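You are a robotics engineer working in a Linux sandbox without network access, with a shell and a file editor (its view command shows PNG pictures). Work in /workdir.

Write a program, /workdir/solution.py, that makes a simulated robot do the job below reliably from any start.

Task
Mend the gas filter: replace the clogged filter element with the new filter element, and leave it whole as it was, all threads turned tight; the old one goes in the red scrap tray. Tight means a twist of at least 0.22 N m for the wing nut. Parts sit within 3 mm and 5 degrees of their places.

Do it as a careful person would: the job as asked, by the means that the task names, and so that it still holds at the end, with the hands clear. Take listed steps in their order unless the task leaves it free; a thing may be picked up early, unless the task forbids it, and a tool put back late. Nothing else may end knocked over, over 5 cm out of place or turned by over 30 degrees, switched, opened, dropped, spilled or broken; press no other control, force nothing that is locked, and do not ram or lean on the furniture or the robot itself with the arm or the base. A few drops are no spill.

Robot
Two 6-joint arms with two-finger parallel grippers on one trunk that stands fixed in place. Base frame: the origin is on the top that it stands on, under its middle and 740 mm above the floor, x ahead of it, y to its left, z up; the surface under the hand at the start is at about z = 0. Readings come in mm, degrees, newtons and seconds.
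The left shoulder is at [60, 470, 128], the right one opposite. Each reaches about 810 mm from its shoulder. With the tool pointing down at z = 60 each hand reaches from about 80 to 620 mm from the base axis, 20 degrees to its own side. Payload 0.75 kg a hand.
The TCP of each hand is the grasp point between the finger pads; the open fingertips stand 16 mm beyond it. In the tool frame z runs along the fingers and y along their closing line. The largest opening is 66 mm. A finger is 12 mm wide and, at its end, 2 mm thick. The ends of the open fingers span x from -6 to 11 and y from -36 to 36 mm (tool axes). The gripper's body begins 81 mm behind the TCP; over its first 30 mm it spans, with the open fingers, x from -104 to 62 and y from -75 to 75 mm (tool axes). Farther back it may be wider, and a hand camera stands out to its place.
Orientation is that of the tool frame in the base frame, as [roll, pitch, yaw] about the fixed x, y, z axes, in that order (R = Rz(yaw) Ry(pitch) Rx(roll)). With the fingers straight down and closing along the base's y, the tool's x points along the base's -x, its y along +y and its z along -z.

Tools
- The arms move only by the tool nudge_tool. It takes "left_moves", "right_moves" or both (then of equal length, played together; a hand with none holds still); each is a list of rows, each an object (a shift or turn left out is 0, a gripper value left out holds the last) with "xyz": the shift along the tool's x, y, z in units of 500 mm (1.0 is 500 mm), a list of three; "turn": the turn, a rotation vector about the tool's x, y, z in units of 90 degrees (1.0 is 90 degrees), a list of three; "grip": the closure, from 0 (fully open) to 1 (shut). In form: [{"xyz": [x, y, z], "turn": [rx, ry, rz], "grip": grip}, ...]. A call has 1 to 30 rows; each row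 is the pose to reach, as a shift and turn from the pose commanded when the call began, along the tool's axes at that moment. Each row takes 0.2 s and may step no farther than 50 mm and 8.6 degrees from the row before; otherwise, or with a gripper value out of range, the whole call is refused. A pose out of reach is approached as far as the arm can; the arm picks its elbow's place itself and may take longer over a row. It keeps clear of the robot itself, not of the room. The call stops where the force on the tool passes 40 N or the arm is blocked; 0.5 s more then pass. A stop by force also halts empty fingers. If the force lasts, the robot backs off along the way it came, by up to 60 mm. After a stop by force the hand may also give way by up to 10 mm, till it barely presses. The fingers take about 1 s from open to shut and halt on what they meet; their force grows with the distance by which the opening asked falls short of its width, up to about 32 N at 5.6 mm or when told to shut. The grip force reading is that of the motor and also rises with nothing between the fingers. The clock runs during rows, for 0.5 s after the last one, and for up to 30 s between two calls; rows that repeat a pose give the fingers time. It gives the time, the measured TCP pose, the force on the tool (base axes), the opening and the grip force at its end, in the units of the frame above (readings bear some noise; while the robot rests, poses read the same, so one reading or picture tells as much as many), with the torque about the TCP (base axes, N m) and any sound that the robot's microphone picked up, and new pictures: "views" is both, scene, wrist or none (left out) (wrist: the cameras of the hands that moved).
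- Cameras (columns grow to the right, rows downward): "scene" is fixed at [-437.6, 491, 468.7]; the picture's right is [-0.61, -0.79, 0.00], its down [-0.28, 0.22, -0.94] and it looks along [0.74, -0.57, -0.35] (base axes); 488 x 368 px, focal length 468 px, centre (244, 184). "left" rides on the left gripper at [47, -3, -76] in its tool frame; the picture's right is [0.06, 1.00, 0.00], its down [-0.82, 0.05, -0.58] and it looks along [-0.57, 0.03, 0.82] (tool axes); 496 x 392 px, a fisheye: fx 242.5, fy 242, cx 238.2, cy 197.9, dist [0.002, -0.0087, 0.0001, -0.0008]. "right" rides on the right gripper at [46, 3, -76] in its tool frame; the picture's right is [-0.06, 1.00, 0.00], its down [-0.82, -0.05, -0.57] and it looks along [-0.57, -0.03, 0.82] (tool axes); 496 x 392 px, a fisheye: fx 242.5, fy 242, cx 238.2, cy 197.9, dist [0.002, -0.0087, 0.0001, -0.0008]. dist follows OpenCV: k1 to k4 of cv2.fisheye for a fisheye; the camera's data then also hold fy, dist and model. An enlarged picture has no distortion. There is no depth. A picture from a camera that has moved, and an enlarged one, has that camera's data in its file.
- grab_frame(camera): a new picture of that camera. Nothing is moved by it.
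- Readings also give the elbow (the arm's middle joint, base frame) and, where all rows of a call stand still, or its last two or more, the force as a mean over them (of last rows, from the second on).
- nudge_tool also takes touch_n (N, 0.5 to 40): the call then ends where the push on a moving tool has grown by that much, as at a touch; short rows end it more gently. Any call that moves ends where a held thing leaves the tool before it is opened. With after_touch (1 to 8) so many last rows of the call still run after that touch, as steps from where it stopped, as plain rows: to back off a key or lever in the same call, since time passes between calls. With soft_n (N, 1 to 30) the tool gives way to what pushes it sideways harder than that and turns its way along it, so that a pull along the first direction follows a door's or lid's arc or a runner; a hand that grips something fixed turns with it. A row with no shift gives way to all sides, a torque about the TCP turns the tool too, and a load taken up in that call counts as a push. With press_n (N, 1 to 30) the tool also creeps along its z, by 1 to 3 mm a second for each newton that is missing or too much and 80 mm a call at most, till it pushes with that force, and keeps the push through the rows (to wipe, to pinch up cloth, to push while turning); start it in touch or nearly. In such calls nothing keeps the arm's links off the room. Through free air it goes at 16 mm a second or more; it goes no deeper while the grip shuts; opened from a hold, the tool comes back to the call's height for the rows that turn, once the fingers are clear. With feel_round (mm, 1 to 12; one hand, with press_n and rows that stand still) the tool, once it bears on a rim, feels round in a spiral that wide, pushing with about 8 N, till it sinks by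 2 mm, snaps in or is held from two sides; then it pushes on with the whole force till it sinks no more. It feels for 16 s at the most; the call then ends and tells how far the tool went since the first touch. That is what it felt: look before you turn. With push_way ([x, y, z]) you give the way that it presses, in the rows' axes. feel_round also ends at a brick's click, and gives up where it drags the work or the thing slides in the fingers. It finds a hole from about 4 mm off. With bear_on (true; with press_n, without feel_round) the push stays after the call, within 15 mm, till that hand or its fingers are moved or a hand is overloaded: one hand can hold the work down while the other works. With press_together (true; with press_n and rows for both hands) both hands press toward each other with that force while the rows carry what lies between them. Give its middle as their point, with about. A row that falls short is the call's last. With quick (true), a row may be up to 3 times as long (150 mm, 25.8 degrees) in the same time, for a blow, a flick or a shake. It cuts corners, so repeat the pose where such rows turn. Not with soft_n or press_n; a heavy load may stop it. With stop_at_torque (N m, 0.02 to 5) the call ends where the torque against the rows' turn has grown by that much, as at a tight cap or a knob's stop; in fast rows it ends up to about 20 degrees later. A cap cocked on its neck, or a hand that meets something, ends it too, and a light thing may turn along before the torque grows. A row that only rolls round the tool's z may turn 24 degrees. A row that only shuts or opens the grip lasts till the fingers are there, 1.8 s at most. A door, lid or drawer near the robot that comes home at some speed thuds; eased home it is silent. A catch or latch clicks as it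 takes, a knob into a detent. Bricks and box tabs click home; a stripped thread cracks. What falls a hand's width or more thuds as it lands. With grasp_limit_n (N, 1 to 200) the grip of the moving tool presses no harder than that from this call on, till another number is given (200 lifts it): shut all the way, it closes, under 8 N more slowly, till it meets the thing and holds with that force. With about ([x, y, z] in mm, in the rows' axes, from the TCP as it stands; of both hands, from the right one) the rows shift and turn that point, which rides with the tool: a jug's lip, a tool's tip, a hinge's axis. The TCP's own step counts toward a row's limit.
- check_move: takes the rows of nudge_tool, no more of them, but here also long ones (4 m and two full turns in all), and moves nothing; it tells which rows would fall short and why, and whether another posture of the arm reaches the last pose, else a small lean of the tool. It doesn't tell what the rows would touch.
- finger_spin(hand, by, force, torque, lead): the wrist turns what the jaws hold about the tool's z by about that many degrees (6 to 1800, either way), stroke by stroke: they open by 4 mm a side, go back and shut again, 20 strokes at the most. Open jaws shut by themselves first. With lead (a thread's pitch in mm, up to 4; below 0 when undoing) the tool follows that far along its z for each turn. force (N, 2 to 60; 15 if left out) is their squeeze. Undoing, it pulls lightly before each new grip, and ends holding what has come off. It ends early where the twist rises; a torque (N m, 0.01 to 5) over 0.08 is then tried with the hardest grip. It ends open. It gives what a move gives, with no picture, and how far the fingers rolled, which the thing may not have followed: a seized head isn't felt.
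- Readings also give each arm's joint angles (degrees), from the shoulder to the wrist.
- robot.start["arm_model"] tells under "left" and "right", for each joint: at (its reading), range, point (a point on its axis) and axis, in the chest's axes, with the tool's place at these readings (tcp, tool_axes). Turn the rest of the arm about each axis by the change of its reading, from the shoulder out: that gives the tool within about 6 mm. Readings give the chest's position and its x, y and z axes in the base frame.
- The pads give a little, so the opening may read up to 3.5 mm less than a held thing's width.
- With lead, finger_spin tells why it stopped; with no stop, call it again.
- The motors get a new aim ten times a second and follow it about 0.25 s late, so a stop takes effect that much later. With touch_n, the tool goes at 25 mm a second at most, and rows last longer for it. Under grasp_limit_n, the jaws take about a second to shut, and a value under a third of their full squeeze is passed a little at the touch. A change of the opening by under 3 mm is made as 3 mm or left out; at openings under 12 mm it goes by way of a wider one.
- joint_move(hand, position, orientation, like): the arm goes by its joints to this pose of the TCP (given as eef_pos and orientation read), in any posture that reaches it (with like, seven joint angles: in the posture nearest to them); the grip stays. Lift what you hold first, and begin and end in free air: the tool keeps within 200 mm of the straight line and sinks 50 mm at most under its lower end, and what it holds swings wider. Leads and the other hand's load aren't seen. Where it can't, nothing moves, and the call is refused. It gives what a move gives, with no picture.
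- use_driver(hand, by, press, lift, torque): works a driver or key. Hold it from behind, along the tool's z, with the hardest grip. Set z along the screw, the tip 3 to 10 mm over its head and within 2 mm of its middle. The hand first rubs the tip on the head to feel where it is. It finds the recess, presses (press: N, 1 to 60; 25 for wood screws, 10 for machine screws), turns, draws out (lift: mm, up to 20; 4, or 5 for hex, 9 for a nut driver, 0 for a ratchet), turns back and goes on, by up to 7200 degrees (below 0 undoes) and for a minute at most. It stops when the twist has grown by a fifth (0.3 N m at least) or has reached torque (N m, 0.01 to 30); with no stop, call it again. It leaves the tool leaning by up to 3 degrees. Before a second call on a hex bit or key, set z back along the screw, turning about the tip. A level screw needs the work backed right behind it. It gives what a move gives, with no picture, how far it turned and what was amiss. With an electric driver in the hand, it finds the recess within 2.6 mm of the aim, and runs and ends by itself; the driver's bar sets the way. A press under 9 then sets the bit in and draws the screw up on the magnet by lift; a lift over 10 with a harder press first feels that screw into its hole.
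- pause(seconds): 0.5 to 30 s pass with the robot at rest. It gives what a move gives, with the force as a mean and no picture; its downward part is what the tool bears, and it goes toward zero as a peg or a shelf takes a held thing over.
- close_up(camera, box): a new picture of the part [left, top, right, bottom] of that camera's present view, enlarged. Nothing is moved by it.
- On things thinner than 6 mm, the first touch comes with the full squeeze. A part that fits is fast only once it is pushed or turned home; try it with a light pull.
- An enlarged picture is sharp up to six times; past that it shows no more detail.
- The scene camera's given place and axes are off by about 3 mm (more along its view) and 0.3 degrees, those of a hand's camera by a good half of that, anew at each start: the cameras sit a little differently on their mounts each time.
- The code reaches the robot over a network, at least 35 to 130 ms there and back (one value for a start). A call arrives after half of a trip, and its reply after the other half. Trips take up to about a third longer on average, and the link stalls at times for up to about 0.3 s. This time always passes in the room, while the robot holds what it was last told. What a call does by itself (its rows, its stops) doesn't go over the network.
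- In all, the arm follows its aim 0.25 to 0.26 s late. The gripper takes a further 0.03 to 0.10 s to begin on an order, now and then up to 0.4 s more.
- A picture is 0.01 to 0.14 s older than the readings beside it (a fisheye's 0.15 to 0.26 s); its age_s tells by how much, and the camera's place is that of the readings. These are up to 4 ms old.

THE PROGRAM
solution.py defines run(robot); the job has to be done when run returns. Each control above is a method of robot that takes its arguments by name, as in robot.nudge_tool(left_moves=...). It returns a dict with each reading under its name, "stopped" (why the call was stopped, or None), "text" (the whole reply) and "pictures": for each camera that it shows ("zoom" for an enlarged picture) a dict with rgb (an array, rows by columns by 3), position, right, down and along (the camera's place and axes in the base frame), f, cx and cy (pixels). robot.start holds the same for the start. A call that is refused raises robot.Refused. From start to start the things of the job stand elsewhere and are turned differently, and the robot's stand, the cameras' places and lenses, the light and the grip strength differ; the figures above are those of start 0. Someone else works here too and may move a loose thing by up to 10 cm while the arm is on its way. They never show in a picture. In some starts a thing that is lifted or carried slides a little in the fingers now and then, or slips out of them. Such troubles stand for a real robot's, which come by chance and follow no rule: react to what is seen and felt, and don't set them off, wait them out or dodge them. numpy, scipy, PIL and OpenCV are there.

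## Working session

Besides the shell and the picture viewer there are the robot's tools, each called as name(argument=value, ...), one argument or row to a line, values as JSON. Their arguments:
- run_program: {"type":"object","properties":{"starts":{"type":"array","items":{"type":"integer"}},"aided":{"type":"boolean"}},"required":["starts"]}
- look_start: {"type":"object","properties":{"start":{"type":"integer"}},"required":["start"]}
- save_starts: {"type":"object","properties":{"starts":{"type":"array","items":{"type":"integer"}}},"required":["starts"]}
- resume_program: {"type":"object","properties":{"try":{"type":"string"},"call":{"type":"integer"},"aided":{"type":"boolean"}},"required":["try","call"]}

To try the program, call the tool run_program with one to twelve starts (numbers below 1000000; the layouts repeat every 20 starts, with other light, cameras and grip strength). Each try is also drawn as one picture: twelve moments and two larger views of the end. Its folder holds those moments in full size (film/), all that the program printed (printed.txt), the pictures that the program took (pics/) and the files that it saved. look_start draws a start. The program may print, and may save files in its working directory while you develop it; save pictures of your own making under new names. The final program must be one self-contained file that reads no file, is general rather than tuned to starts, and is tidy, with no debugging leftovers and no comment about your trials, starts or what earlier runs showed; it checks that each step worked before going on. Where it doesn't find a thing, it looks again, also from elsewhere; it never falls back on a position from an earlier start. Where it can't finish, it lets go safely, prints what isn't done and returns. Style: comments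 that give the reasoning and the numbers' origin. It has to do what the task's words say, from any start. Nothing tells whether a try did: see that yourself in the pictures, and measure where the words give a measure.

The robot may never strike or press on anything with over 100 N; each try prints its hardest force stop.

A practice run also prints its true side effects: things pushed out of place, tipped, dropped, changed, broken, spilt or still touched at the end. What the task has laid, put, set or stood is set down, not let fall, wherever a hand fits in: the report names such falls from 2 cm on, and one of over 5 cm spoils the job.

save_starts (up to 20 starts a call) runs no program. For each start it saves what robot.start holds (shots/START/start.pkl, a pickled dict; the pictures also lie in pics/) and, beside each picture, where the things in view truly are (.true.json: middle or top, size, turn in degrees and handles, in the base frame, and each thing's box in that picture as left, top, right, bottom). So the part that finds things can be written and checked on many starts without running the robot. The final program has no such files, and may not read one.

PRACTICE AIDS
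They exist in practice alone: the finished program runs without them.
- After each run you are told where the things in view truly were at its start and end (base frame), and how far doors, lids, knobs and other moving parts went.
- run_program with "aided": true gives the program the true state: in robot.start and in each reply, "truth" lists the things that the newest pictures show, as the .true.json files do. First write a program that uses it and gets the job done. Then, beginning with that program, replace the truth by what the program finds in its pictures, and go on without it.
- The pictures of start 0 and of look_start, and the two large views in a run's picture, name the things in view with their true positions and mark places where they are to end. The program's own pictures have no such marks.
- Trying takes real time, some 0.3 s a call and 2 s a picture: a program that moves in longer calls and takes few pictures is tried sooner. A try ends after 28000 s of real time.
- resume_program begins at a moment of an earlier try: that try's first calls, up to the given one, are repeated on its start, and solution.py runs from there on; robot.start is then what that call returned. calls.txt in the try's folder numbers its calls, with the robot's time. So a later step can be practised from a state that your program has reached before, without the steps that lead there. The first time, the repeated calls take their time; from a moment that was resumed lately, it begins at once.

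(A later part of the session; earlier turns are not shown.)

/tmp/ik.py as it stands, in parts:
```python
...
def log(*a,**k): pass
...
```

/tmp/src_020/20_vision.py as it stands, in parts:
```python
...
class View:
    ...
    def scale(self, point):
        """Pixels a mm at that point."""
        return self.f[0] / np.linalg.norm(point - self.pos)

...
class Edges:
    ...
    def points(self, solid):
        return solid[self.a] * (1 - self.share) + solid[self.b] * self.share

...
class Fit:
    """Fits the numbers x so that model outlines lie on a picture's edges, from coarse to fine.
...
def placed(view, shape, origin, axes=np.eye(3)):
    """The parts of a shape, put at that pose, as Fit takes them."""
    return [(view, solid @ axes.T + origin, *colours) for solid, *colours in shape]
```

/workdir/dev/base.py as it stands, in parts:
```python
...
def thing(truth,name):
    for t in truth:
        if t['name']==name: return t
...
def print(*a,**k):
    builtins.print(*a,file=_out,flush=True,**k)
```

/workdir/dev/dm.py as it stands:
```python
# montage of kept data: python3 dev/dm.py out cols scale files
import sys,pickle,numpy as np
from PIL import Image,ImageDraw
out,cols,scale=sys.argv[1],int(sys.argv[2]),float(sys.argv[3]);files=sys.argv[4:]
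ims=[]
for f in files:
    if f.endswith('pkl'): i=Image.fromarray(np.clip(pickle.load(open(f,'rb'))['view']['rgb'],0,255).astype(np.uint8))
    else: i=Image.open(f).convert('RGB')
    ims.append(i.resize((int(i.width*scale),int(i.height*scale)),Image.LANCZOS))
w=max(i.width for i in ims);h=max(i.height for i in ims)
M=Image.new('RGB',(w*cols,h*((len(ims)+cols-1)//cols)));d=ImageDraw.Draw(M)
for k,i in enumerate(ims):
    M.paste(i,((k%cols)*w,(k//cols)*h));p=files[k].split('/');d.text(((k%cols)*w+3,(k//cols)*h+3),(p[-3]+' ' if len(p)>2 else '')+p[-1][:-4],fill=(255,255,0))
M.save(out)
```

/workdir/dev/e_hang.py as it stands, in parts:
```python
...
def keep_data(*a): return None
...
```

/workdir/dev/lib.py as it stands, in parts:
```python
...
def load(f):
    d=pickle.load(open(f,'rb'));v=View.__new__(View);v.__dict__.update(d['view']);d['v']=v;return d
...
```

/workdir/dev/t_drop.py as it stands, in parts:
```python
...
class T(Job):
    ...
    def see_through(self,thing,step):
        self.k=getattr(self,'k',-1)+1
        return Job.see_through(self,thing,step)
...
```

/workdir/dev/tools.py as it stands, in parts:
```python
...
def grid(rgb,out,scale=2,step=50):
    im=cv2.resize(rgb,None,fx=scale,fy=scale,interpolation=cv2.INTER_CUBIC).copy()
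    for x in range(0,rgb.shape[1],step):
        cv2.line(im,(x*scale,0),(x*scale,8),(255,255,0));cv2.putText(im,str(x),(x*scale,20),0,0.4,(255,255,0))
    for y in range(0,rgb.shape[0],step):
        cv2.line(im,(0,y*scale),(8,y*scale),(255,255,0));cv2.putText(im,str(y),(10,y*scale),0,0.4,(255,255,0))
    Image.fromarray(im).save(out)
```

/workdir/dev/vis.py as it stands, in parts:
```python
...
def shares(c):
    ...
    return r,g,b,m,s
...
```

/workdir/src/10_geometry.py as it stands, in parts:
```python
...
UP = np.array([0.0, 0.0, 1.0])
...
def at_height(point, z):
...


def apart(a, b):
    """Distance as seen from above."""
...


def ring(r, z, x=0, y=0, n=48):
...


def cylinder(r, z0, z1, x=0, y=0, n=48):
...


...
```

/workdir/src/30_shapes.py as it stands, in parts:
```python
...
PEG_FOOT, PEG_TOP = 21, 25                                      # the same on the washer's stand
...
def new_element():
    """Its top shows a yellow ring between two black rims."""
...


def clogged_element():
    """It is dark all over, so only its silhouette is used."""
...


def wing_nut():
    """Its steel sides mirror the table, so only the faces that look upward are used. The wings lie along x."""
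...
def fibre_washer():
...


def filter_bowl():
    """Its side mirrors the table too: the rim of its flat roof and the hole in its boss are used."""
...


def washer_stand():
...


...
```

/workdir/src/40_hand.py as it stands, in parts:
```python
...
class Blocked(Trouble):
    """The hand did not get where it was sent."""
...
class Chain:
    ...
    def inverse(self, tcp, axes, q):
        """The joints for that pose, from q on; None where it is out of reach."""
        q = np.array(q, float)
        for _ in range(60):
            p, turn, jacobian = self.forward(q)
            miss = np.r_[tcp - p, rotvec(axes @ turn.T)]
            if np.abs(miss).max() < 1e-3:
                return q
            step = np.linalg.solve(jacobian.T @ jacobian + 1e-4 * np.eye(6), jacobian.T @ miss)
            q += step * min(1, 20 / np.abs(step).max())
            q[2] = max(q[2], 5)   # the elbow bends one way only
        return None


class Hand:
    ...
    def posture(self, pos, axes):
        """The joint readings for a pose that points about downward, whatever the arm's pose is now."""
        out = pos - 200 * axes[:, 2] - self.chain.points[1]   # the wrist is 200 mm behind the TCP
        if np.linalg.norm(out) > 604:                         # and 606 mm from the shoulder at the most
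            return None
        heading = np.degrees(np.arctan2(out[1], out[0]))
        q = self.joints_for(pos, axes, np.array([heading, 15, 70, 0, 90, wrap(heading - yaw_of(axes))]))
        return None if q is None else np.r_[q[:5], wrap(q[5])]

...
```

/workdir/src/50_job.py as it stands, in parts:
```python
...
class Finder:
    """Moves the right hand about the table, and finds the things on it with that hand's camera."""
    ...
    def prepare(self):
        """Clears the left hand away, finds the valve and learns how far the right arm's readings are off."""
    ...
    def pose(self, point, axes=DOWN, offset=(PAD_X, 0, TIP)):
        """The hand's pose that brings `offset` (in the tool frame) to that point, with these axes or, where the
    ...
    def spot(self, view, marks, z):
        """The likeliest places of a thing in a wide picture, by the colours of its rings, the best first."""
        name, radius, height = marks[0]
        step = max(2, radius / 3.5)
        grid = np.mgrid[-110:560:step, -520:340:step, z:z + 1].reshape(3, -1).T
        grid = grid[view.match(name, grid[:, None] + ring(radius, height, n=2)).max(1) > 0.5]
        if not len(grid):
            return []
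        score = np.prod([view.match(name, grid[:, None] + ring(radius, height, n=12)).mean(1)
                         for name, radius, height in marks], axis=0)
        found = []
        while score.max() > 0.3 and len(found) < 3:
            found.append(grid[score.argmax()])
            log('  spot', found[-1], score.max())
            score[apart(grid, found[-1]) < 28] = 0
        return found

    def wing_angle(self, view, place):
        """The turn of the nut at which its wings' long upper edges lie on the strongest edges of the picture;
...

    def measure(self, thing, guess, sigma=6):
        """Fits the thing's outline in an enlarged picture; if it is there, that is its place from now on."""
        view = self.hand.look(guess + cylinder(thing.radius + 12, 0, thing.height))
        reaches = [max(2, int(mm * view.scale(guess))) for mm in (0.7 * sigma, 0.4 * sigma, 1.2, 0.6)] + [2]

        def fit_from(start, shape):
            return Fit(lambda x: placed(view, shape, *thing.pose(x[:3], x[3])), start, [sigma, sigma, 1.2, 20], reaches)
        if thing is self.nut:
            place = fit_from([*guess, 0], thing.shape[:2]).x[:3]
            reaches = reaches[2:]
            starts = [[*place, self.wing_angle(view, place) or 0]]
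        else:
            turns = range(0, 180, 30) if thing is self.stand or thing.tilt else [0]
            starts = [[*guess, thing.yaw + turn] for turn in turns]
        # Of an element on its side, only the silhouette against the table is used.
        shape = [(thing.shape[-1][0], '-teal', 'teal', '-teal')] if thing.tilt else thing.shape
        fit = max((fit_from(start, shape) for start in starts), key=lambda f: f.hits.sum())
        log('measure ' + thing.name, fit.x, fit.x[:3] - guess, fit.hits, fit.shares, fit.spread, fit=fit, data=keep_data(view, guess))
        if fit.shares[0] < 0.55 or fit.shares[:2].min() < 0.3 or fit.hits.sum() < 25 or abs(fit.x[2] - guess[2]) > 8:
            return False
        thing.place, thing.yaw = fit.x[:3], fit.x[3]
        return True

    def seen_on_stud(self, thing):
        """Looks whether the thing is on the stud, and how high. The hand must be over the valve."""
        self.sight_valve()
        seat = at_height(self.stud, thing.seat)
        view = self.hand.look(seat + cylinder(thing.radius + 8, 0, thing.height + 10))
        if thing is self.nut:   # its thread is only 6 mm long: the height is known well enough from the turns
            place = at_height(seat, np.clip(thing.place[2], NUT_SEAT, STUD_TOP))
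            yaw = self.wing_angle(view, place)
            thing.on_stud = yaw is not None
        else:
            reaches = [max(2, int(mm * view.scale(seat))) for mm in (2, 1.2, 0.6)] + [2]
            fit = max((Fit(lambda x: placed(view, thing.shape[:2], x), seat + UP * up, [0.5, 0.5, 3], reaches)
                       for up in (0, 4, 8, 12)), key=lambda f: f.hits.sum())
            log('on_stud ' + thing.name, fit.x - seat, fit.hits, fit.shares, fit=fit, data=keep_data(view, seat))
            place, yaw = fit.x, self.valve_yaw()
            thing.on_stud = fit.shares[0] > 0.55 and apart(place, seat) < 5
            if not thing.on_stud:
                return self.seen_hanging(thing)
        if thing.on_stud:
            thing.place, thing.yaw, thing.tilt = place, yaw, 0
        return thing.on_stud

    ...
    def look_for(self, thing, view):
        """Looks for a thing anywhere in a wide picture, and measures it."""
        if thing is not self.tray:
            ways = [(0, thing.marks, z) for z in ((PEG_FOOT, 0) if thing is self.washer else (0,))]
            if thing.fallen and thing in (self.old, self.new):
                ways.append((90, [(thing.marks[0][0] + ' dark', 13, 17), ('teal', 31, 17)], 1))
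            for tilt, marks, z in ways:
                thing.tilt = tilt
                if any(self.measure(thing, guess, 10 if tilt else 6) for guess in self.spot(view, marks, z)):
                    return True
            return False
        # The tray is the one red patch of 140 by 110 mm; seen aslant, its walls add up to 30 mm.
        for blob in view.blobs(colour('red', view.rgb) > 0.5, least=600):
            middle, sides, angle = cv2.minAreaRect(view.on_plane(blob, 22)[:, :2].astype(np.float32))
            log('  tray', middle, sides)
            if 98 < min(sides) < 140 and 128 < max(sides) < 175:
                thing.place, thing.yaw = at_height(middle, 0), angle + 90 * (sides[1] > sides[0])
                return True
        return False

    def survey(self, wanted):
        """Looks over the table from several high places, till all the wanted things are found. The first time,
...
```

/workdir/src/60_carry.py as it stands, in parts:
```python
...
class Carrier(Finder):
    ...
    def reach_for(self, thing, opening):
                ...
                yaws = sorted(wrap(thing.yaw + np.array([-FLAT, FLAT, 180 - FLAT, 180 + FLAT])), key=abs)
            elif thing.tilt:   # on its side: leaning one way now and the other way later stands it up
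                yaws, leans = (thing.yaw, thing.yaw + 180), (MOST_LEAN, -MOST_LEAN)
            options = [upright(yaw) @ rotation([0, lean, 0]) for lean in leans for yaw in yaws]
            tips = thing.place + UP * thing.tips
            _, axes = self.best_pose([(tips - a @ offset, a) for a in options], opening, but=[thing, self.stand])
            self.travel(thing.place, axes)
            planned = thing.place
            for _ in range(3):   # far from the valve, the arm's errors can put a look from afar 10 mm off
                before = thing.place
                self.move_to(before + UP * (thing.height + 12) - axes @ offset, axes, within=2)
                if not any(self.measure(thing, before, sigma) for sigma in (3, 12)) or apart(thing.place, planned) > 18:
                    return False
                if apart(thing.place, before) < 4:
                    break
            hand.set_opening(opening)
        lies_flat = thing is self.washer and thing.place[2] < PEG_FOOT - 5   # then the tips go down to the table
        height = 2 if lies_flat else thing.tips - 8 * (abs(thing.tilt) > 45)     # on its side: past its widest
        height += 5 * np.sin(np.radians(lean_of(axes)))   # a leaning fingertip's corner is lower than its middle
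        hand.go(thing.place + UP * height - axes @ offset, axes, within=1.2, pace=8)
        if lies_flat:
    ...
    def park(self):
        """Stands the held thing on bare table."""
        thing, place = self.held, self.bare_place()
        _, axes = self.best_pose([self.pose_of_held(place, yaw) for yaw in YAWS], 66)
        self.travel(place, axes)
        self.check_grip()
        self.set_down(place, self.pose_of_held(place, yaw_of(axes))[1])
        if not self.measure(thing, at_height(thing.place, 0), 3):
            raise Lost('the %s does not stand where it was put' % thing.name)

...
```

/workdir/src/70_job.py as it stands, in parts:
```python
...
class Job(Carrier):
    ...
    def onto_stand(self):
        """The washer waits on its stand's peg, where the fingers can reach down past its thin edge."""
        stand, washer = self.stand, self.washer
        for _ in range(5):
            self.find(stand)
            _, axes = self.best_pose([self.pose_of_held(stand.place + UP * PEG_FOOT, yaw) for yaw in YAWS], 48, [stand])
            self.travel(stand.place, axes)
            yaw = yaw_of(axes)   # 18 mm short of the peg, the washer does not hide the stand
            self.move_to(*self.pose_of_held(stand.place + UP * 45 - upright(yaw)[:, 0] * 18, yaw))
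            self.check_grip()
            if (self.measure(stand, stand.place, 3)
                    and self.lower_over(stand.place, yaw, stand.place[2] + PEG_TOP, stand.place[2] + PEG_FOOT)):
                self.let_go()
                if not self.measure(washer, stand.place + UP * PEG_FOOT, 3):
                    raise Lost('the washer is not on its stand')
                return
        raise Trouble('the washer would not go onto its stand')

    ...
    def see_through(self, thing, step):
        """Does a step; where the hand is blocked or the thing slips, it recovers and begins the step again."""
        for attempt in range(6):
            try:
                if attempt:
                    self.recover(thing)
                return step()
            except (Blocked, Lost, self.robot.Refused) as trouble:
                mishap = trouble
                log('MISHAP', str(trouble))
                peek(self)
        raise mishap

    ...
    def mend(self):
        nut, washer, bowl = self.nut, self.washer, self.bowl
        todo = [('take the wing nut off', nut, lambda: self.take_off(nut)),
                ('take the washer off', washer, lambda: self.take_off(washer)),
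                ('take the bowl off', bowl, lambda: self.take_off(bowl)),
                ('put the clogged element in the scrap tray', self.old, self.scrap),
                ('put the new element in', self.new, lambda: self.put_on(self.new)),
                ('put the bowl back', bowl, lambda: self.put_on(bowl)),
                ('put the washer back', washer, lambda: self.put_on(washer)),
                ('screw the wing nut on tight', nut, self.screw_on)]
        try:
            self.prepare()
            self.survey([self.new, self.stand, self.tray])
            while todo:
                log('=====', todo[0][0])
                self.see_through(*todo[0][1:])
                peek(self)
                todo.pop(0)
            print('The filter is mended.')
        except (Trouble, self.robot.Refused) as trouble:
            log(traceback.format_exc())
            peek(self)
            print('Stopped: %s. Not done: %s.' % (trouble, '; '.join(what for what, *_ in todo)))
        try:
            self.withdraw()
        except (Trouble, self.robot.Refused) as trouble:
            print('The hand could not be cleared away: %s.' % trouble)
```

```bash
cd /workdir && python3 - <<'E'
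def sub(f,a,b):
    t=open(f).read(); assert t.count(a)==1,(f,a,t.count(a)); open(f,'w').write(t.replace(a,b))
sub('src/40_hand.py','''            q[2] = max(q[2], 5)   # the elbow bends one way only
''','''            q[2] = max(q[2], 14)   # the elbow is straight at 11 degrees, and must not be bent the wrong way
''')
sub('src/40_hand.py','''        out = pos - 200 * axes[:, 2] - self.chain.points[1]   # the wrist is 200 mm behind the TCP
        if np.linalg.norm(out) > 604:                         # and 606 mm from the shoulder at the most
''','''        out = pos - self.errors[6:9] - 200 * axes[:, 2] - self.chain.points[1]
        if np.linalg.norm(out) > 605:   # the wrist, 200 mm behind the TCP, gets no farther from the shoulder
''')
t=open('src/50_job.py').read()
a=t.index('    def measure(self, thing, guess'); b=t.index('    def seen_on_stud')
t=t[:a]+'''    def measure(self, thing, guess):
        """Fits the thing's outline in an enlarged picture; if it is there, that is its place from now on.
        The search goes 11 mm round the guess: away from the valve, two looks can differ by nearly that much."""
        view = self.hand.look(guess + cylinder(thing.radius + 14, 0, thing.height))
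        places = guess + np.r_[np.zeros((1, 3)), ring(7, 0, n=6)]

        def best_fit(shape, starts, yaws, reach):
            reaches = [max(2, int(mm * view.scale(guess))) for mm in (reach, 0.6 * reach, 1.2, 0.6)] + [2]
            return max((Fit(lambda x: placed(view, shape, *thing.pose(x[:3], x[3])), [*start, yaw], [6, 6, 1.2, 20],
                            reaches) for start in starts for yaw in yaws), key=lambda f: f.hits.sum())
        if thing is self.nut:
            hub = best_fit(thing.shape[:2], places, [0], 4).x[:3]
            fit = best_fit(thing.shape, [hub], [self.wing_angle(view, hub) or 0], 1.2)
        elif thing.tilt:   # of an element on its side, only the silhouette against the table is used
            fit = best_fit([(thing.shape[-1][0], '-teal', 'teal', '-teal')], places, range(0, 180, 30), 7)
        else:
            fit = best_fit(thing.shape, places, (0, 30, 60) if thing is self.stand else [0], 4)
        log('measure ' + thing.name, fit.x, fit.x[:3] - guess, fit.hits, fit.shares, fit.spread, fit=fit, data=keep_data(view, guess))
        if fit.shares[0] < 0.55 or fit.shares[:2].min() < 0.3 or fit.hits.sum() < 25 or abs(fit.x[2] - guess[2]) > 8:
            return False
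        thing.place, thing.yaw = fit.x[:3], fit.x[3]
        return True

'''+t[b:]
open('src/50_job.py','w').write(t)
sub('src/50_job.py','if any(self.measure(thing, guess, 10 if tilt else 6) for guess in self.spot(view, marks, z)):','if any(self.measure(thing, guess) for guess in self.spot(view, marks, z)):')
sub('src/50_job.py','''            found.append(grid[score.argmax()])
''','''            near = apart(grid, grid[score.argmax()]) < 28
            found.append(grid[near & (score > 0.9 * score.max())].mean(0))
''')
sub('src/50_job.py','''            score[apart(grid, found[-1]) < 28] = 0
''','''            score[near] = 0
''')
sub('src/60_carry.py','''            for _ in range(3):   # far from the valve, the arm's errors can put a look from afar 10 mm off
''','''            for _ in range(3):   # the look from close by counts
''')
sub('src/60_carry.py','''                if not any(self.measure(thing, before, sigma) for sigma in (3, 12)) or apart(thing.place, planned) > 18:
''','''                if not self.measure(thing, before) or apart(thing.place, planned) > 15:
''')
sub('src/60_carry.py','self.measure(thing, at_height(thing.place, 0), 3)','self.measure(thing, at_height(thing.place, 0))')
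sub('src/70_job.py','''self.measure(stand, stand.place, 3)''','''self.measure(stand, stand.place)''')
sub('src/70_job.py','''                if not self.measure(washer, stand.place + UP * PEG_FOOT, 3):
''','''                if not self.measure(washer, stand.place + UP * PEG_FOOT) or apart(washer.place, stand.place) > 4:
''')
E
python3 /tmp/ik.py | head -20 | tail -12
cat > /tmp/tm.py <<'E'
import sys,re,time,random
sys.path.insert(0,'/workdir/dev')
from lib import *
import lib
from multiprocessing import Pool
items=[]
for d in sorted(glob.glob('/workdir/runs/029_*')+glob.glob('/workdir/runs/031_*')+glob.glob('/workdir/runs/024_*')):
    for m in re.finditer(r'\] measure ([a-z ]+) \[(.*?)\] \[.*?\] \[(.*?)\] \[(.*?)\] \[.*?\] \S+ (data/\S+)',open(d+'/dbg.txt').read()):
        items.append((d,m[1],np.array(m[2].split(),float),np.array(m[3].split(),float),np.array(m[4].split(),float),m[5]))
def one(k):
    d,name,x,hits,sh,f=items[k]
    D=load(d+'/'+f)
    F=Finder.__new__(Finder)
    F.nut,F.washer,F.bowl,F.old,F.new,F.stand=wing_nut(),fibre_washer(),filter_bowl(),clogged_element(),new_element(),washer_stand()
    class H:
        def look(s,p): return D['v']
    F.hand=H()
    th=[t for t in (F.nut,F.washer,F.bowl,F.old,F.new,F.stand) if t.name==name][0]
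    good=sh[0]>=0.55 and sh[:2].min()>=0.3 and hits.sum()>=25
    rng=np.random.default_rng(k);a=rng.uniform(0,6.3);r=rng.uniform(0,10) if good else 0
    g=np.array(D['extra'],float)
    if good: g[:2]=x[:2]+r*np.array([np.cos(a),np.sin(a)])
    rec=[]
    lib.log=lambda *a,**k:rec.append(a); lib.keep_data=lambda *a:None
    t=time.time();ok=F.measure(th,g)
    return d[-12:],f,name,good,ok,r,rec[-1][1]-x,rec[-1][4],time.time()-t
with Pool(8) as p: R=p.map(one,range(len(items)))
print(len(R),'time',np.mean([r[-1] for r in R]),max(r[-1] for r in R))
for n in set(r[2] for r in R):
    G=[r for r in R if r[2]==n and r[3]]
    print(n,len(G),'ok',sum(r[4] for r in G),'dev',np.percentile([np.abs(r[6][:3]).max() for r in G if r[4]],[50,95,100]))
for r in R:
    if r[3]!=r[4] or r[4] and np.abs(r[6][:3]).max()>1.5: print(*r[:5],round(r[5],1),r[6],r[7])
E
nproc; OMP_NUM_THREADS=1 python3 /tmp/tm.py | cut -c1-170 | head -70
```

```text
0 1142 1.8384556770324707
[ 290.3 -201.3  272.1] [ 4.942e+01  4.000e-02  8.155e+01 -5.000e-02  9.919e+01  4.911e+01] [[ 0.    0.    1.  ]
 [-0.76  0.65  0.  ]
 [-0.76  0.65  0.  ]
 [ 0.64  0.75  0.15]
 [-0.76  0.65 -0.  ]
 [-0.01 -0.01 -1.  ]]
604.3011153175814 591.8022996092049
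600.0362993643901 588.6893093113533
594.3786826967983 591.7964417217655
606.4891875946099 604.0899112068444
606.0177812138304 603.8640263869008
2
432 time 0.6390329146826709 1.4380080699920654
wing nut 74 ok 67 dev [0.01 0.07 0.16]
new element 79 ok 79 dev [0.01 0.05 0.15]
bowl 73 ok 73 dev [0.01 1.56 1.69]
washer 73 ok 73 dev [0.01 0.08 0.09]
washer stand 82 ok 81 dev [0.   0.09 0.57]
024_start102 data/012_measure.pkl washer stand False True 0 [4.78 0.1  0.13 0.08] [0.98]
024_start102 data/025_measure.pkl wing nut True False 9.3 [ -10.83    0.4    -0.41 -154.54] [0.12 0.21 0.   0.23]
024_start107 data/012_measure.pkl washer stand False True 0 [-3.58  0.39  0.31  0.04] [1.]
024_start107 data/017_measure.pkl washer stand False True 0 [-3.47  0.93  1.22 -0.03] [0.98]
024_start107 data/100_measure.pkl wing nut True False 9.0 [ 2.1  -3.   -0.25 -6.06] [0.05 0.31 0.   0.52]
024_start108 data/040_measure.pkl bowl True True 0.8 [-0.95  0.03  1.55  1.09] [0.9  0.61]
024_start109 data/039_measure.pkl bowl True True 4.8 [ 0.98 -0.   -1.55  6.65] [0.89 1.  ]
/024_start44 data/039_measure.pkl bowl True True 7.9 [-0.96  0.03  1.57 -3.36] [0.89 0.71]
/024_start44 data/062_measure.pkl bowl True True 1.1 [-0.97  0.05  1.52 -4.48] [0.86 0.68]
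/024_start52 data/095_measure.pkl wing nut True False 9.4 [  0.52  -3.72  -0.91 -53.02] [0.05 0.34 0.   0.  ]
029_start120 data/065_measure.pkl bowl True True 6.8 [  0.91   0.36  -1.57 -22.2 ] [0.87 1.  ]
029_start120 data/087_measure.pkl wing nut True False 3.8 [  -9.77    3.84   -0.66 -135.85] [0.09 0.2  0.   0.04]
029_start122 data/013_measure.pkl washer stand True False 9.2 [ 3.32  0.12  0.12 -0.04] [0.45]
029_start122 data/086_measure.pkl wing nut True False 8.7 [-0.48  2.97  1.54 -7.05] [0.07 0.27 0.1  0.25]
029_start123 data/087_measure.pkl wing nut True False 8.4 [ 1.33 -1.14  0.22  0.24] [0.09 0.28 0.5  0.52]
029_start125 data/041_measure.pkl bowl True True 9.1 [-1.08 -0.06  1.61 -0.31] [0.88 0.71]
029_start125 data/086_measure.pkl wing nut True False 3.6 [   3.6    -9.4     0.51 -140.55] [0.03 0.29 0.   0.  ]
029_start129 data/010_measure.pkl washer stand False True 0 [6.26 0.5  0.17 0.19] [0.86]
029_start129 data/050_measure.pkl new element False True 0 [ 2.75 -2.26 -1.89  3.6 ] [1.   1.   0.82]
029_start130 data/063_measure.pkl bowl True True 7.7 [ 0.93 -0.12 -1.5   1.22] [0.88 1.  ]
s/029_start9 data/026_measure.pkl washer stand False True 0 [-0.25  4.81  0.2   0.03] [0.98]
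s/029_start9 data/028_measure.pkl washer stand False True 0 [ 5.78  0.27 -0.18 -0.03] [0.98]
s/029_start9 data/035_measure.pkl washer stand False True 0 [-0.14  3.44 -0.21 -0.01] [0.87]
s/029_start9 data/037_measure.pkl washer stand False True 0 [-0.25  4.88  0.19  0.03] [0.98]
s/029_start9 data/052_measure.pkl bowl True True 9.4 [-1.1  -0.06  1.69 -3.42] [0.88 0.68]
s/029_start9 data/061_measure.pkl new element False True 0 [  3.01  -1.81  -0.85 -16.63] [1.  1.  0.9]
031_start133 data/028_measure.pkl washer stand False True 0 [-5.22 -0.29 -0.21  0.02] [0.98]
031_start133 data/030_measure.pkl washer stand False True 0 [ 6.47  0.34 -0.34  0.05] [0.98]
031_start133 data/042_measure.pkl washer stand False True 0 [ -6.61   1.45  -1.27 -30.01] [0.94]
031_start133 data/044_measure.pkl washer stand False True 0 [-4.56 -0.26 -0.21  0.05] [0.98]
031_start133 data/046_measure.pkl washer stand False True 0 [-0.24  3.88  0.11 -0.02] [0.98]
031_start133 data/058_measure.pkl washer stand False True 0 [ -5.71   1.12  -0.94 -59.6 ] [0.92]
031_start133 data/060_measure.pkl washer stand False True 0 [-4.47 -0.25 -0.16  0.03] [0.98]
031_start133 data/062_measure.pkl washer stand False True 0 [ 6.58  0.36 -0.31  0.05] [0.98]
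031_start133 data/074_measure.pkl washer stand False True 0 [ -6.1    1.68  -0.48 -28.24] [0.92]
031_start133 data/076_measure.pkl washer stand False True 0 [-2.41 -0.13 -0.22  0.05] [0.99]
031_start133 data/078_measure.pkl washer stand False True 0 [ 6.43  0.36 -0.32  0.06] [0.98]
031_start133 data/090_measure.pkl washer stand False True 0 [ -5.82   1.37  -1.02 -27.43] [0.97]
031_start133 data/092_measure.pkl washer stand False True 0 [-2.2  -0.13 -0.24  0.03] [0.98]
031_start133 data/094_measure.pkl washer stand False True 0 [ 6.51  0.36 -0.25  0.05] [0.98]
031_start133 data/099_measure.pkl washer stand False True 0 [ 8.97  0.39 -0.03 -0.14] [0.6]
031_start133 data/106_measure.pkl washer stand False True 0 [ -6.4    2.49  -1.08 -56.1 ] [0.93]
```

```bash
cd /workdir && python3 - <<'E'
def sub(f,a,b):
    t=open(f).read(); assert t.count(a)==1,(f,a,t.count(a)); open(f,'w').write(t.replace(a,b))
sub('src/50_job.py','''        places = guess + np.r_[np.zeros((1, 3)), ring(7, 0, n=6)]
''','''        places = guess + np.r_[np.zeros((1, 3)), ring(5, 0, n=6), ring(9, 0, n=10)]
''')
sub('src/50_job.py','''for start in starts for yaw in yaws), key=lambda f: f.hits.sum())
        if thing is self.nut:
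            hub = best_fit(thing.shape[:2], places, [0], 4).x[:3]''','''for start in starts for yaw in yaws), key=lambda f: f.shares[0] + f.shares.mean())
        if thing is self.nut:
            hub = best_fit(thing.shape[:2], places, [0], 3).x[:3]''')
sub('src/50_job.py','''places, (0, 30, 60) if thing is self.stand else [0], 4)''','''places, (0, 30, 60) if thing is self.stand else [0], 3)''')
E
sed -i 's/if r\[3\]!=r\[4\] or r\[4\] and np.abs(r\[6\]\[:3\]).max()>1.5/if r[3]>r[4] or r[4] and (r[3] and np.abs(r[6][:3]).max()>1.5 or r[7][0]<0.75)/' /tmp/tm.py;  OMP_NUM_THREADS=1 python3 /tmp/tm.py | cut -c1-170 | head -50
```

```text
432 time 1.3350197021608 3.0263233184814453
new element 79 ok 79 dev [0.01 0.07 0.2 ]
washer stand 82 ok 81 dev [0.   0.06 0.57]
wing nut 74 ok 74 dev [0.01 0.06 0.19]
washer 73 ok 73 dev [0.01 0.06 0.08]
bowl 73 ok 73 dev [0.01 1.55 1.66]
024_start106 data/012_measure.pkl washer stand True True 5.9 [-0. -0. -0.  0.] [0.68]
024_start106 data/039_measure.pkl bowl True True 5.2 [ 0.68 -0.67 -1.55 41.14] [0.85 1.  ]
024_start108 data/031_measure.pkl washer stand True False 6.8 [-2.27  0.    0.01  0.02] [0.49]
024_start108 data/040_measure.pkl bowl True True 0.8 [-0.95  0.03  1.56  1.42] [0.91 0.61]
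/024_start45 data/014_measure.pkl washer stand True True 2.6 [ 0.2  -0.42 -0.54  0.02] [0.7]
/024_start74 data/064_measure.pkl bowl True True 6.1 [ 1.08 -0.01 -1.64 -4.12] [0.85 1.  ]
029_start122 data/040_measure.pkl bowl True True 4.5 [-0.99 -0.13  1.55  4.85] [0.81 0.64]
029_start122 data/062_measure.pkl bowl True True 8.5 [-0.98 -0.06  1.54 -0.17] [0.82 0.61]
029_start123 data/023_measure.pkl wing nut True True 3.2 [ 0.   -0.01 -0.03 -0.23] [0.72 1.   0.71 0.9 ]
029_start124 data/021_measure.pkl wing nut True True 5.7 [-0.01 -0.    0.   -0.02] [0.68 1.   0.71 0.87]
029_start124 data/086_measure.pkl wing nut True True 8.1 [-0.01  0.01  0.01  0.  ] [0.69 1.   0.75 0.87]
029_start125 data/014_measure.pkl washer stand True True 0.6 [ 0.22 -0.43 -0.57 -0.05] [0.73]
029_start125 data/023_measure.pkl wing nut True True 2.4 [ 0.01  0.   -0.02  0.02] [0.69 1.   0.83 0.9 ]
029_start125 data/088_measure.pkl wing nut True True 1.0 [-0.01 -0.02 -0.02 -0.42] [0.68 1.   0.79 0.87]
029_start129 data/066_measure.pkl bowl True True 5.7 [ 0.98 -0.03 -1.54 -2.66] [0.87 1.  ]
029_start130 data/032_measure.pkl washer stand True True 6.2 [-0.    0.   -0.   -0.01] [0.75]
029_start130 data/063_measure.pkl bowl True True 7.7 [ 0.93 -0.12 -1.51  0.77] [0.89 1.  ]
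029_start130 data/087_measure.pkl wing nut True True 3.8 [ 0.01  0.   -0.03 -0.58] [0.72 1.   0.5  0.87]
s/029_start9 data/021_measure.pkl wing nut True True 6.5 [ 0.01 -0.   -0.03 -0.08] [0.74 1.   0.79 0.83]
s/029_start9 data/052_measure.pkl bowl True True 9.4 [-1.09 -0.08  1.66 -2.15] [0.87 0.64]
s/029_start9 data/077_measure.pkl bowl True True 3.7 [ 1.05 -0.01 -1.62 -2.18] [0.89 1.  ]
031_start133 data/099_measure.pkl washer stand False True 0 [ 8.96  0.4  -0.02 -0.14] [0.6]
```

```bash
cd /workdir && python3 - <<'E'
t=open('src/50_job.py').read()
a=t.index('        def best_fit(shape, starts'); b=t.index("        log('measure ' + thing.name")
t=t[:a]+'''        def fit_from(shape, start, reaches):
            return Fit(lambda x: placed(view, shape, *thing.pose(x[:3], x[3])), start, [6, 6, 1.2, 20],
                       [max(2, int(mm * view.scale(guess))) for mm in reaches])

        def search(shape, yaws, reach):
            rough = max((fit_from(shape, [*place, yaw], (reach, 0.6 * reach, 1)) for place in places for yaw in yaws),
                        key=lambda f: f.shares[0] + f.shares.mean())
            return fit_from(shape, [*rough.x[:2], guess[2], rough.x[3]], (reach, 0.6 * reach, 1.2, 0.6, 0))
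        if thing is self.nut:
            hub = search(thing.shape[:2], [0], 3).x[:3]
            fit = fit_from(thing.shape, [*hub, self.wing_angle(view, hub) or 0], (1.2, 0.6, 0))
        elif thing.tilt:   # of an element on its side, only the silhouette against the table is used
            fit = search([(thing.shape[-1][0], '-teal', 'teal', '-teal')], range(0, 180, 30), 5)
        else:
            fit = search(thing.shape, (0, 30, 60) if thing is self.stand else [0], 3)
'''+t[b:]
open('src/50_job.py','w').write(t)
E
OMP_NUM_THREADS=1 python3 /tmp/tm.py | cut -c1-170 | head -50
```

```text
432 time 0.9567642327811983 1.7884202003479004
bowl 73 ok 73 dev [0.01 1.53 1.69]
wing nut 74 ok 74 dev [0.01 0.03 0.09]
new element 79 ok 79 dev [0.01 0.05 0.14]
washer 73 ok 73 dev [0.01 0.06 0.11]
washer stand 82 ok 81 dev [0.   0.07 0.58]
024_start106 data/012_measure.pkl washer stand True True 5.9 [ 0.02 -0.06 -0.07 -0.  ] [0.68]
024_start108 data/031_measure.pkl washer stand True False 6.8 [-2.27  0.    0.01  0.02] [0.49]
024_start108 data/040_measure.pkl bowl True True 0.8 [-0.94  0.03  1.54  2.43] [0.91 0.61]
/024_start44 data/039_measure.pkl bowl True True 7.9 [-0.94 -0.02  1.51  4.52] [0.89 0.68]
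/024_start44 data/062_measure.pkl bowl True True 1.1 [-0.97  0.05  1.52 -2.06] [0.86 0.68]
/024_start45 data/014_measure.pkl washer stand True True 2.6 [ 0.2  -0.43 -0.54  0.02] [0.7]
029_start122 data/062_measure.pkl bowl True True 8.5 [-1.01 -0.02  1.59  0.02] [0.84 0.64]
029_start123 data/023_measure.pkl wing nut True True 3.2 [-0.  0. -0. -0.] [0.72 1.   0.71 0.87]
029_start124 data/021_measure.pkl wing nut True True 5.7 [-0.01  0.    0.03 -0.  ] [0.68 1.   0.75 0.87]
029_start124 data/086_measure.pkl wing nut True True 8.1 [-0.01  0.01  0.01  0.  ] [0.69 1.   0.75 0.87]
029_start125 data/014_measure.pkl washer stand True True 0.6 [ 0.23 -0.44 -0.58 -0.04] [0.73]
029_start125 data/023_measure.pkl wing nut True True 2.4 [-0.    0.   -0.01  0.  ] [0.69 1.   0.83 0.9 ]
029_start125 data/041_measure.pkl bowl True True 9.1 [-1.07 -0.07  1.57  9.3 ] [0.87 0.71]
029_start125 data/088_measure.pkl wing nut True True 1.0 [ 0. -0. -0.  0.] [0.69 1.   0.62 0.9 ]
029_start126 data/043_measure.pkl bowl True True 6.2 [ 0.05 -0.16 -0.18 43.48] [0.75 0.68]
029_start129 data/090_measure.pkl wing nut True True 0.5 [-0.    0.    0.02  0.  ] [0.73 1.   0.67 0.7 ]
029_start130 data/087_measure.pkl wing nut True True 3.8 [ 0.  0. -0. -0.] [0.69 1.   0.62 1.  ]
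s/029_start9 data/021_measure.pkl wing nut True True 6.5 [ 0.   -0.   -0.01 -0.  ] [0.74 1.   0.79 0.83]
s/029_start9 data/052_measure.pkl bowl True True 9.4 [-1.1  -0.06  1.69 -3.92] [0.87 0.68]
031_start133 data/099_measure.pkl washer stand False True 0 [ 8.98  0.38 -0.05 -0.14] [0.6]
```

```bash
cd /workdir && grep "data/031_measure" runs/024_start108/dbg.txt | cut -c1-200; python3 dev/dm.py /tmp/a.png 3 1 runs/024_start108/fits/030_measure.jpg runs/024_start108/fits/039_measure.jpg runs/024_start44/fits/061_measure.jpg
```

```text
[201] measure washer stand [ 335.69 -296.     -0.05   -0.01] [-0.23  0.3   0.56] [132] [0.77] [0.03 0.03 0.16 0.1 ] fits/030_measure.jpg data/031_measure.pkl
```

View /tmp/a.png

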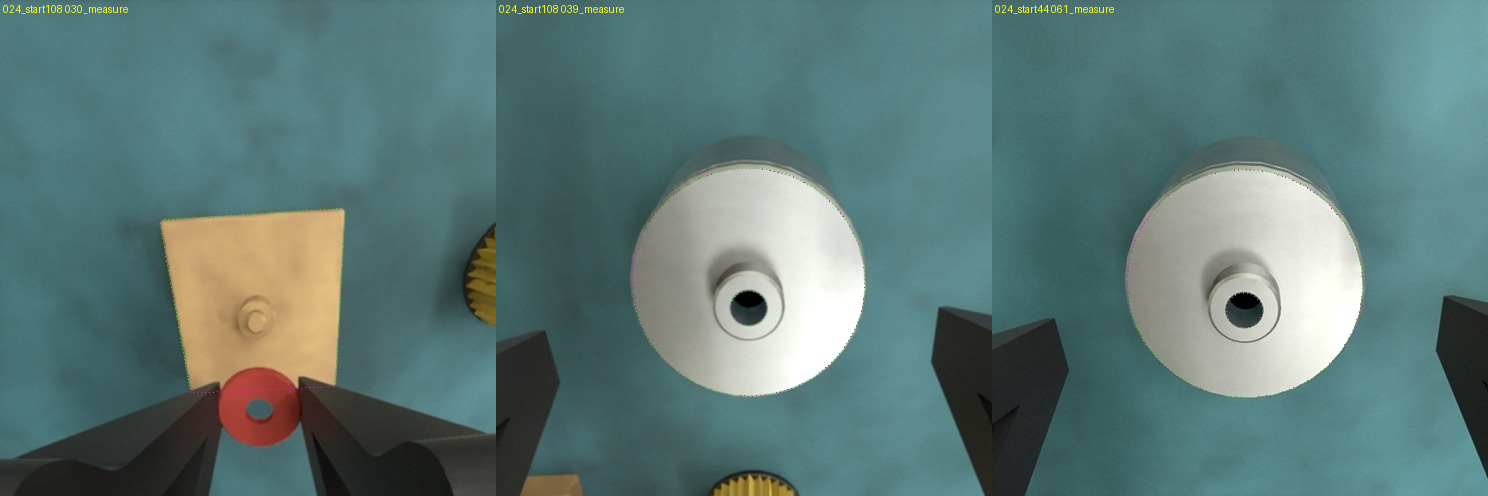

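```bash
cd /workdir && sed -i 's/(0, 30, 60) if thing is self.stand else \[0\], 3)/(0, 30, 60) if thing is self.stand else [0], 4.5)/' src/50_job.py && OMP_NUM_THREADS=1 python3 /tmp/tm.py | cut -c1-170 | grep -v "True True" | head -20; grep -n "Blocked\|Lost\|Trouble" src/*.py | cut -c1-150
```

```text
432 time 1.0299807610335174 2.1511893272399902
new element 79 ok 79 dev [0.01 0.09 0.24]
wing nut 74 ok 74 dev [0.01 0.03 0.09]
bowl 73 ok 73 dev [0.01 1.56 2.33]
washer 73 ok 73 dev [0.01 0.05 0.09]
washer stand 82 ok 82 dev [0.   0.05 0.57]
031_start133 data/099_measure.pkl washer stand False True 0 [ 8.98  0.38 -0.05 -0.14] [0.6]
src/40_hand.py:3:class Trouble(Exception):
src/40_hand.py:7:class Blocked(Trouble):
src/40_hand.py:11:class Lost(Trouble):
src/40_hand.py:171:                raise Lost('a part slipped out of the fingers')
src/40_hand.py:185:            raise Trouble('a place is out of reach')
src/40_hand.py:218:                raise Blocked('the hand met something on its way')
src/40_hand.py:220:            raise Blocked('the hand did not get where it was sent')
src/50_job.py:111:            raise Trouble('the fingertips were not seen')
src/50_job.py:118:            raise Trouble('the valve was not found')
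src/50_job.py:129:            raise Trouble('the arm could not be measured against the valve')
src/50_job.py:149:            raise Trouble('a place is out of reach')
src/50_job.py:212:        raise Trouble('a place is out of reach')
src/50_job.py:350:        raise Trouble('not found: ' + ', '.join(thing.name for thing in wanted))
src/50_job.py:372:        raise Trouble('the %s does not stay in its place' % thing.name)
src/60_carry.py:71:            raise Lost('the %s slipped in the fingers' % self.held.name)
src/60_carry.py:141:        raise Trouble('the %s could not be picked up' % thing.name)
src/60_carry.py:152:            raise Blocked('the %s did not get down to its place' % self.held.name)
src/60_carry.py:173:        raise Trouble('no bare place was found on the table')
src/60_carry.py:183:            raise Lost('the %s does not stand where it was put' % thing.name)
src/70_job.py:32:        raise Trouble('the wing nut could not be gripped')
src/70_job.py:39:            raise Lost('the wing nut is not on the stud')
src/70_job.py:77:        raise Trouble('the wing nut does not come off')
src/70_job.py:99:        raise Trouble('the wing nut would not start on its thread')
src/70_job.py:139:                raise Blocked('the wing nut jams on its thread')
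src/70_job.py:140:        raise Trouble('the wing nut turns without getting tight')
src/70_job.py:158:                    raise Lost('the washer is not on its stand')
src/70_job.py:160:        raise Trouble('the washer would not go onto its stand')
src/70_job.py:194:                    raise Lost('the clogged element is not in the tray')
src/70_job.py:197:        raise Trouble('the scrap tray does not stay in its place')
src/70_job.py:227:                    raise Lost('the %s is not on the stud' % thing.name)
src/70_job.py:228:        raise Trouble('the %s would not go onto its seat' % thing.name)
src/70_job.py:268:            except (Blocked, Lost, self.robot.Refused) as trouble:
src/70_job.py:281:            except Trouble:   # then on whatever is below; a press goes 80 mm at most
src/70_job.py:308:        except (Trouble, self.robot.Refused) as trouble:
src/70_job.py:314:        except (Trouble, self.robot.Refused) as trouble:
```

```bash
cd /workdir && python3 - <<'E'
import re
def sub(f,a,b):
    t=open(f).read(); assert t.count(a)==1,(f,a,t.count(a)); open(f,'w').write(t.replace(a,b))
sub('src/40_hand.py','''class Blocked(Trouble):
    """The hand did not get where it was sent."""


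class Lost(Trouble):
    """A thing is no longer in the fingers, or in the place, where it should be."""


''','')
sub('src/70_job.py','except (Blocked, Lost, self.robot.Refused) as trouble:','except (Trouble, self.robot.Refused) as trouble:')
for f in ('src/40_hand.py','src/60_carry.py','src/70_job.py','dev/t_drop.py'):
    t=open(f).read(); open(f,'w').write(re.sub(r'\b(Blocked|Lost)\b','Trouble',t))
sub('src/70_job.py','''        """Does a step; where the hand is blocked or the thing slips, it recovers and begins the step again."""
        for attempt in range(6):
            try:
                if attempt:
''','''        """Does a step with a thing; where that does not work, it recovers and begins the step again."""
        for attempt in range(6):
            try:
                if attempt and thing:
''')
sub('src/70_job.py','''        todo = [('take the wing nut off',''','''        todo = [('find the valve', None, self.prepare),
                ('find the loose things', None, lambda: self.survey([self.new, self.stand, self.tray])),
                ('take the wing nut off',''')
sub('src/70_job.py','''            self.prepare()
            self.survey([self.new, self.stand, self.tray])
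            while todo:''','''            while todo:''')
E
sed -i "s/self.k=getattr(self,'k',-1)+1/self.k=getattr(self,'k',-3)+1/" dev/t_drop.py
ls runs/030_start133; grep -v "nudge_tool$\|pause$\|close_up$\|grab_frame$\|check_move$" runs/030_start133/calls.txt | head; grep -l "passed its limit\|force on the tool" runs/02[3-9]*/dbg.txt | while read f; do echo $f; grep -B4 -A2 "nudge_tool stopped.*force" $f | cut -c1-210 | head -8; done | head -70
```

```text
calls.txt
film
film.png
pics
printed.txt
solution.py
runs/023_start74/dbg.txt
[180] sight [-0.23 -0.12 -0.06  0.06 -0.    0.05] [228  30   9  22  25  19  17  12   0] [0.15 0.19 0.11 0.07 0.06 0.03] fits/024_sight.jpg
[186]   shut on washer pos [282.16  33.74 109.2 ] rot [ 0.    0.18 -2.88] F [ 4.6 11.1  1.6] T [-0.09  0.12  0.01] w 20.8 32.3 q6 69.71 t 243.3 
[190]     [ 0.06 -0.11  0.   -0.31  0.62  0.75] [167] [ 0.13 -0.11 -0.15 -0.3   1.03 -0.23] [171] 
[190] grip washer [ 0.06 -0.11  0.   -0.31  0.62  0.75] origin [ 3.33 -0.11  9.21] [167] [0.88] [0.05 0.01 0.11 0.22 0.27 1.17] fits/025_grip.jpg data/026_grip.pkl
[191]   >> nudge_tool stopped in row 3 (right hand): the force on the tool passed its limit at 40 N (the readings are from after the stop); the commanded pose is now the measured one ['stopped in row 3 (right h
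[191] MISHAP the hand met something on its way 
[194]     [ 0.06  0.04 -0.22 -0.17  0.26  0.27] [159] [ 0.09  0.04 -0.28 -0.16  0.42  0.62] [159] 
runs/025_start1/dbg.txt
[165]   >> check_move None ['every row is in reach'] 
[165] best_pose -56.71 lean 0.0 score -9.75 -9.75 
[170]   wings 145.5 37.69 15.03 
[170] measure wing nut [ 126.12 -140.74    0.98  145.43] [ 0.21  0.63 -0.77] [53 30 23 18] [0.78 1.   0.96 0.6 ] [0.07 0.1  0.32 0.16] fits/022_measure.jpg data/023_measure.pkl
[178]   >> nudge_tool stopped in row 1 (right hand): the force on the tool passed its limit at 40 N (the readings are from after the stop); the commanded pose is now the measured one ['stopped in row 1 (right h
[178] MISHAP the hand met something on its way 
[189]   wings 147.0 38.47 18.04 
--
runs/025_start4/dbg.txt
[164]   >> check_move None ['every row is in reach'] 
[164] best_pose -11.08 lean 0.0 score -2.45 -2.45 
[169]   wings 148.5 37.75 14.39 
[169] measure wing nut [ 125.06 -206.51    0.47  146.19] [ 0.   -0.05 -0.58] [54 30 20 25] [0.79 1.   0.83 0.83] [0.12 0.04 0.31 0.17] fits/022_measure.jpg data/023_measure.pkl
[177]   >> nudge_tool stopped in row 1 (right hand): the force on the tool passed its limit at 43 N (the readings are from after the stop); the commanded pose is now the measured one ['stopped in row 1 (right h
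[177] MISHAP the hand met something on its way 
[188]   wings 147.0 39.05 11.26 
--
runs/026_start12/dbg.txt
[281]   shut on clogged element pos [ 169.76 -154.91   84.11] rot [0.24 0.07 1.88] F [-0.6  1.6  0.8] T [-0.23  0.05 -0.02] w 33.2 12.4 q6 69.41 t 340.5 
[288]     [-0.65 -0.16  0.79 -0.02  0.17 -0.73] [157] [-0.71 -0.16  0.87 -0.03  0.38 -1.24] [157] 
[288] grip clogged element [-0.65 -0.16  0.79 -0.02  0.17 -0.73] origin [ 2.1  -0.15 30.9 ] [157] [0.66] [0.08 0.03 0.11 0.13 0.27 1.34] fits/048_grip.jpg data/049_grip.pkl
[288] park [  55. -240.    0.] 60.42 117.15 
[293]   >> nudge_tool stopped in row 14 (right hand): the force on the tool passed its limit at 40 N (the readings are from after the stop); the commanded pose is now the measured one ['stopped in row 14 (right
[293] MISHAP the hand met something on its way 
[295]       truth clogged filter element [64.0, -230.0, 87.0] yaw -31.0 tilt 51 [61.0, 113.0] 
runs/026_start3/dbg.txt
[217]   >> nudge_tool stopped in row 4 (right hand): the held thing left the tool; the commanded pose is now the measured one ['stopped in row 4 (right hand): the held thing left the tool; the commanded pose is
[217] MISHAP a part slipped out of the fingers 
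[219]       truth filter bowl [270.0, -60.0, 77.0] yaw -88.0 tilt 0 [54.0, 100.0] 
[223] park [ 240. -215.    0.] 70.71 141.42 
[224]   >> nudge_tool stopped in row 2 (right hand): the force on the tool passed its limit at 54 N (the readings are from after the stop); the commanded pose is now the measured one ['stopped in row 2 (right h
[224] MISHAP the hand met something on its way 
[230] park [ 240. -215.    0.] 70.71 141.42 
[231]   >> nudge_tool stopped in row 2 (right hand): the force on the tool passed its limit at 54 N (the readings are from after the stop); the commanded pose is now the measured one ['stopped in row 2 (right h
```

View /workdir/runs/030_start133/film.png

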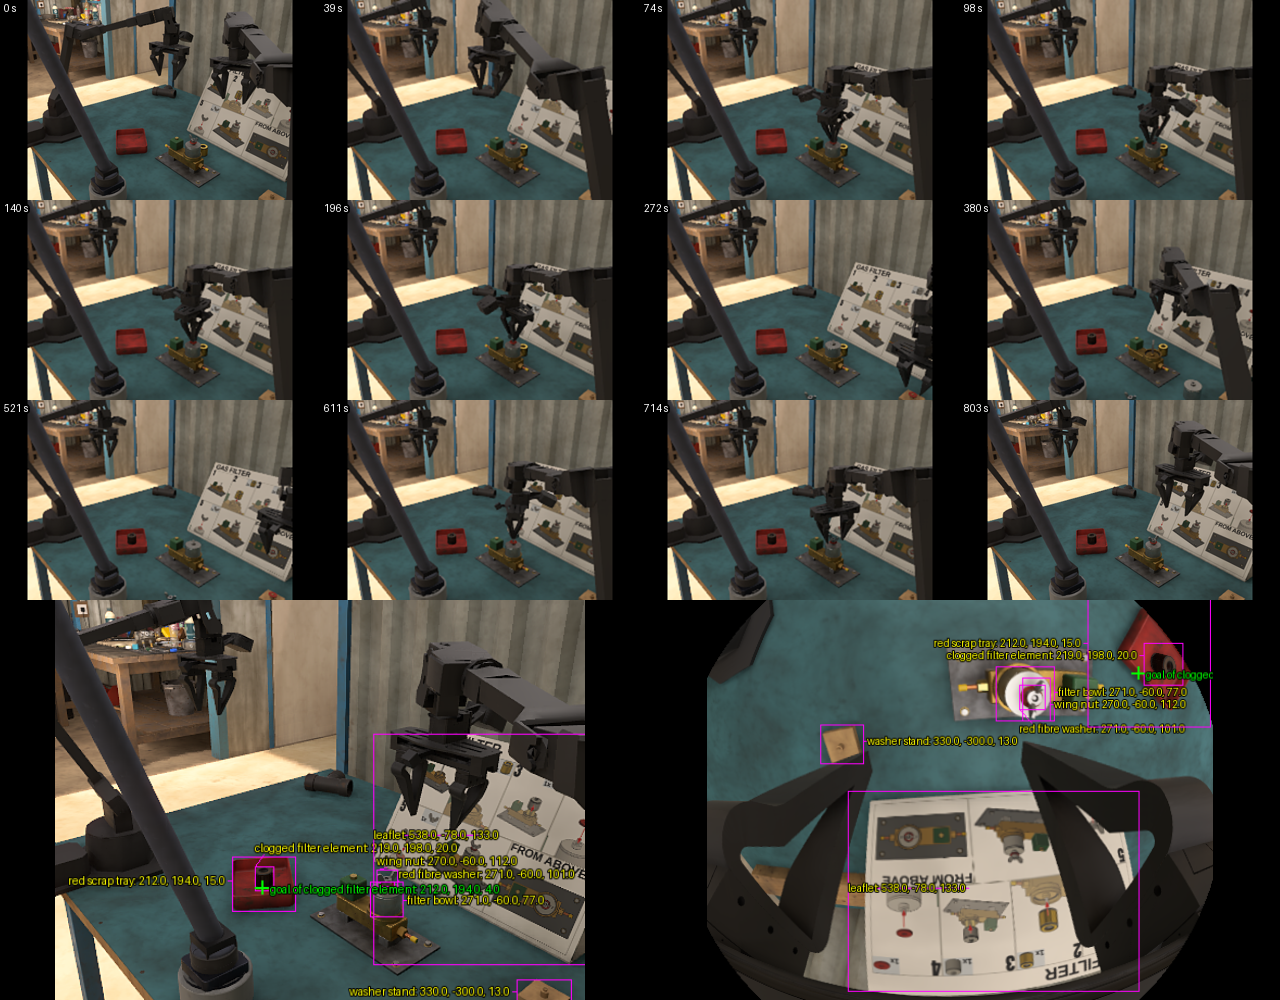

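```bash
cd /workdir && awk '{c=substr($4,1,1); if($4=="check_move")c="K"; if($4=="close_up")c="Z"; if(NR%50==1) printf "\n%s %s ",$1,$2; printf "%s",c}' runs/030_start133/calls.txt; echo; head -3 runs/030_start133/calls.txt; ls runs/030_start133/pics | wc -l; ls runs/030_start133/pics | head -4
```

```text
1 3.2 nnnpZnnpgnpZnpZnpZnnpZnpZnnpgpZpZnpgpZnnpgnnpgnnpZ
51 65.9 pZnpZnnnnnnnnnnnnnnnnnnnnnnnnnnnnnnnnnnnnnnnnnnnnn
101 135.0 nnnnnnnnnnnnnnnnnnnnnnnnnnnnnnnnnnnnnnnnnnnnnnnnnn
151 202.0 nnnpgKnpZnnnnpZnnpZnnnnnnnnnnnpZnnpgpZpZKnnpZpZnnp
201 255.8 gpZKnpZpZnnnnnnnpZnnnpZnnnnnnnnnnnnnpZnnpgKnpZnnnn
251 311.0 npZnnpZnnnnnnnnnnpZnnpgnnpgKnnpZnpgnnnnnnnnnpgnnnn
301 378.1 npgpZKnnnnnpZnnnnnnnnpZnnnpgKnpZnnnnpZnnnpgpZKnnpZ
351 436.8 nnnnnnnpZnnnnpZpZnnnnnnnnnnnnnpZpZnnnpgpZKnpZnnnnn
401 489.0 npZnnnnpZpZnnnnnnnnnpZpZnnnpgpZKnnnnpZnnnnnnnpZnnn
451 541.1 nnpZpZnnnnnnnnnpZpZnnnpgpZKnnnpZnnnnnnnnnnpZnnnnnn
501 594.4 pZpZnnnnnnnnnnnpZpZnnnnnnnnnnnnnnnnnnnnnnnnnnnnnnn
551 673.6 nnnnnnnnnnnnnnnnnnnnnnnnnnnnnnnnnnnnnnnnnnnnnnnnnn
601 758.8 npnpnpnpnpnpnpnpnpnpnpnpnpnpnpnnnnnn
1 3.2 s nudge_tool
2 4.4 s nudge_tool
3 6.6 s nudge_tool
172
000_left.json
000_left.png
000_right.json
000_right.png
```

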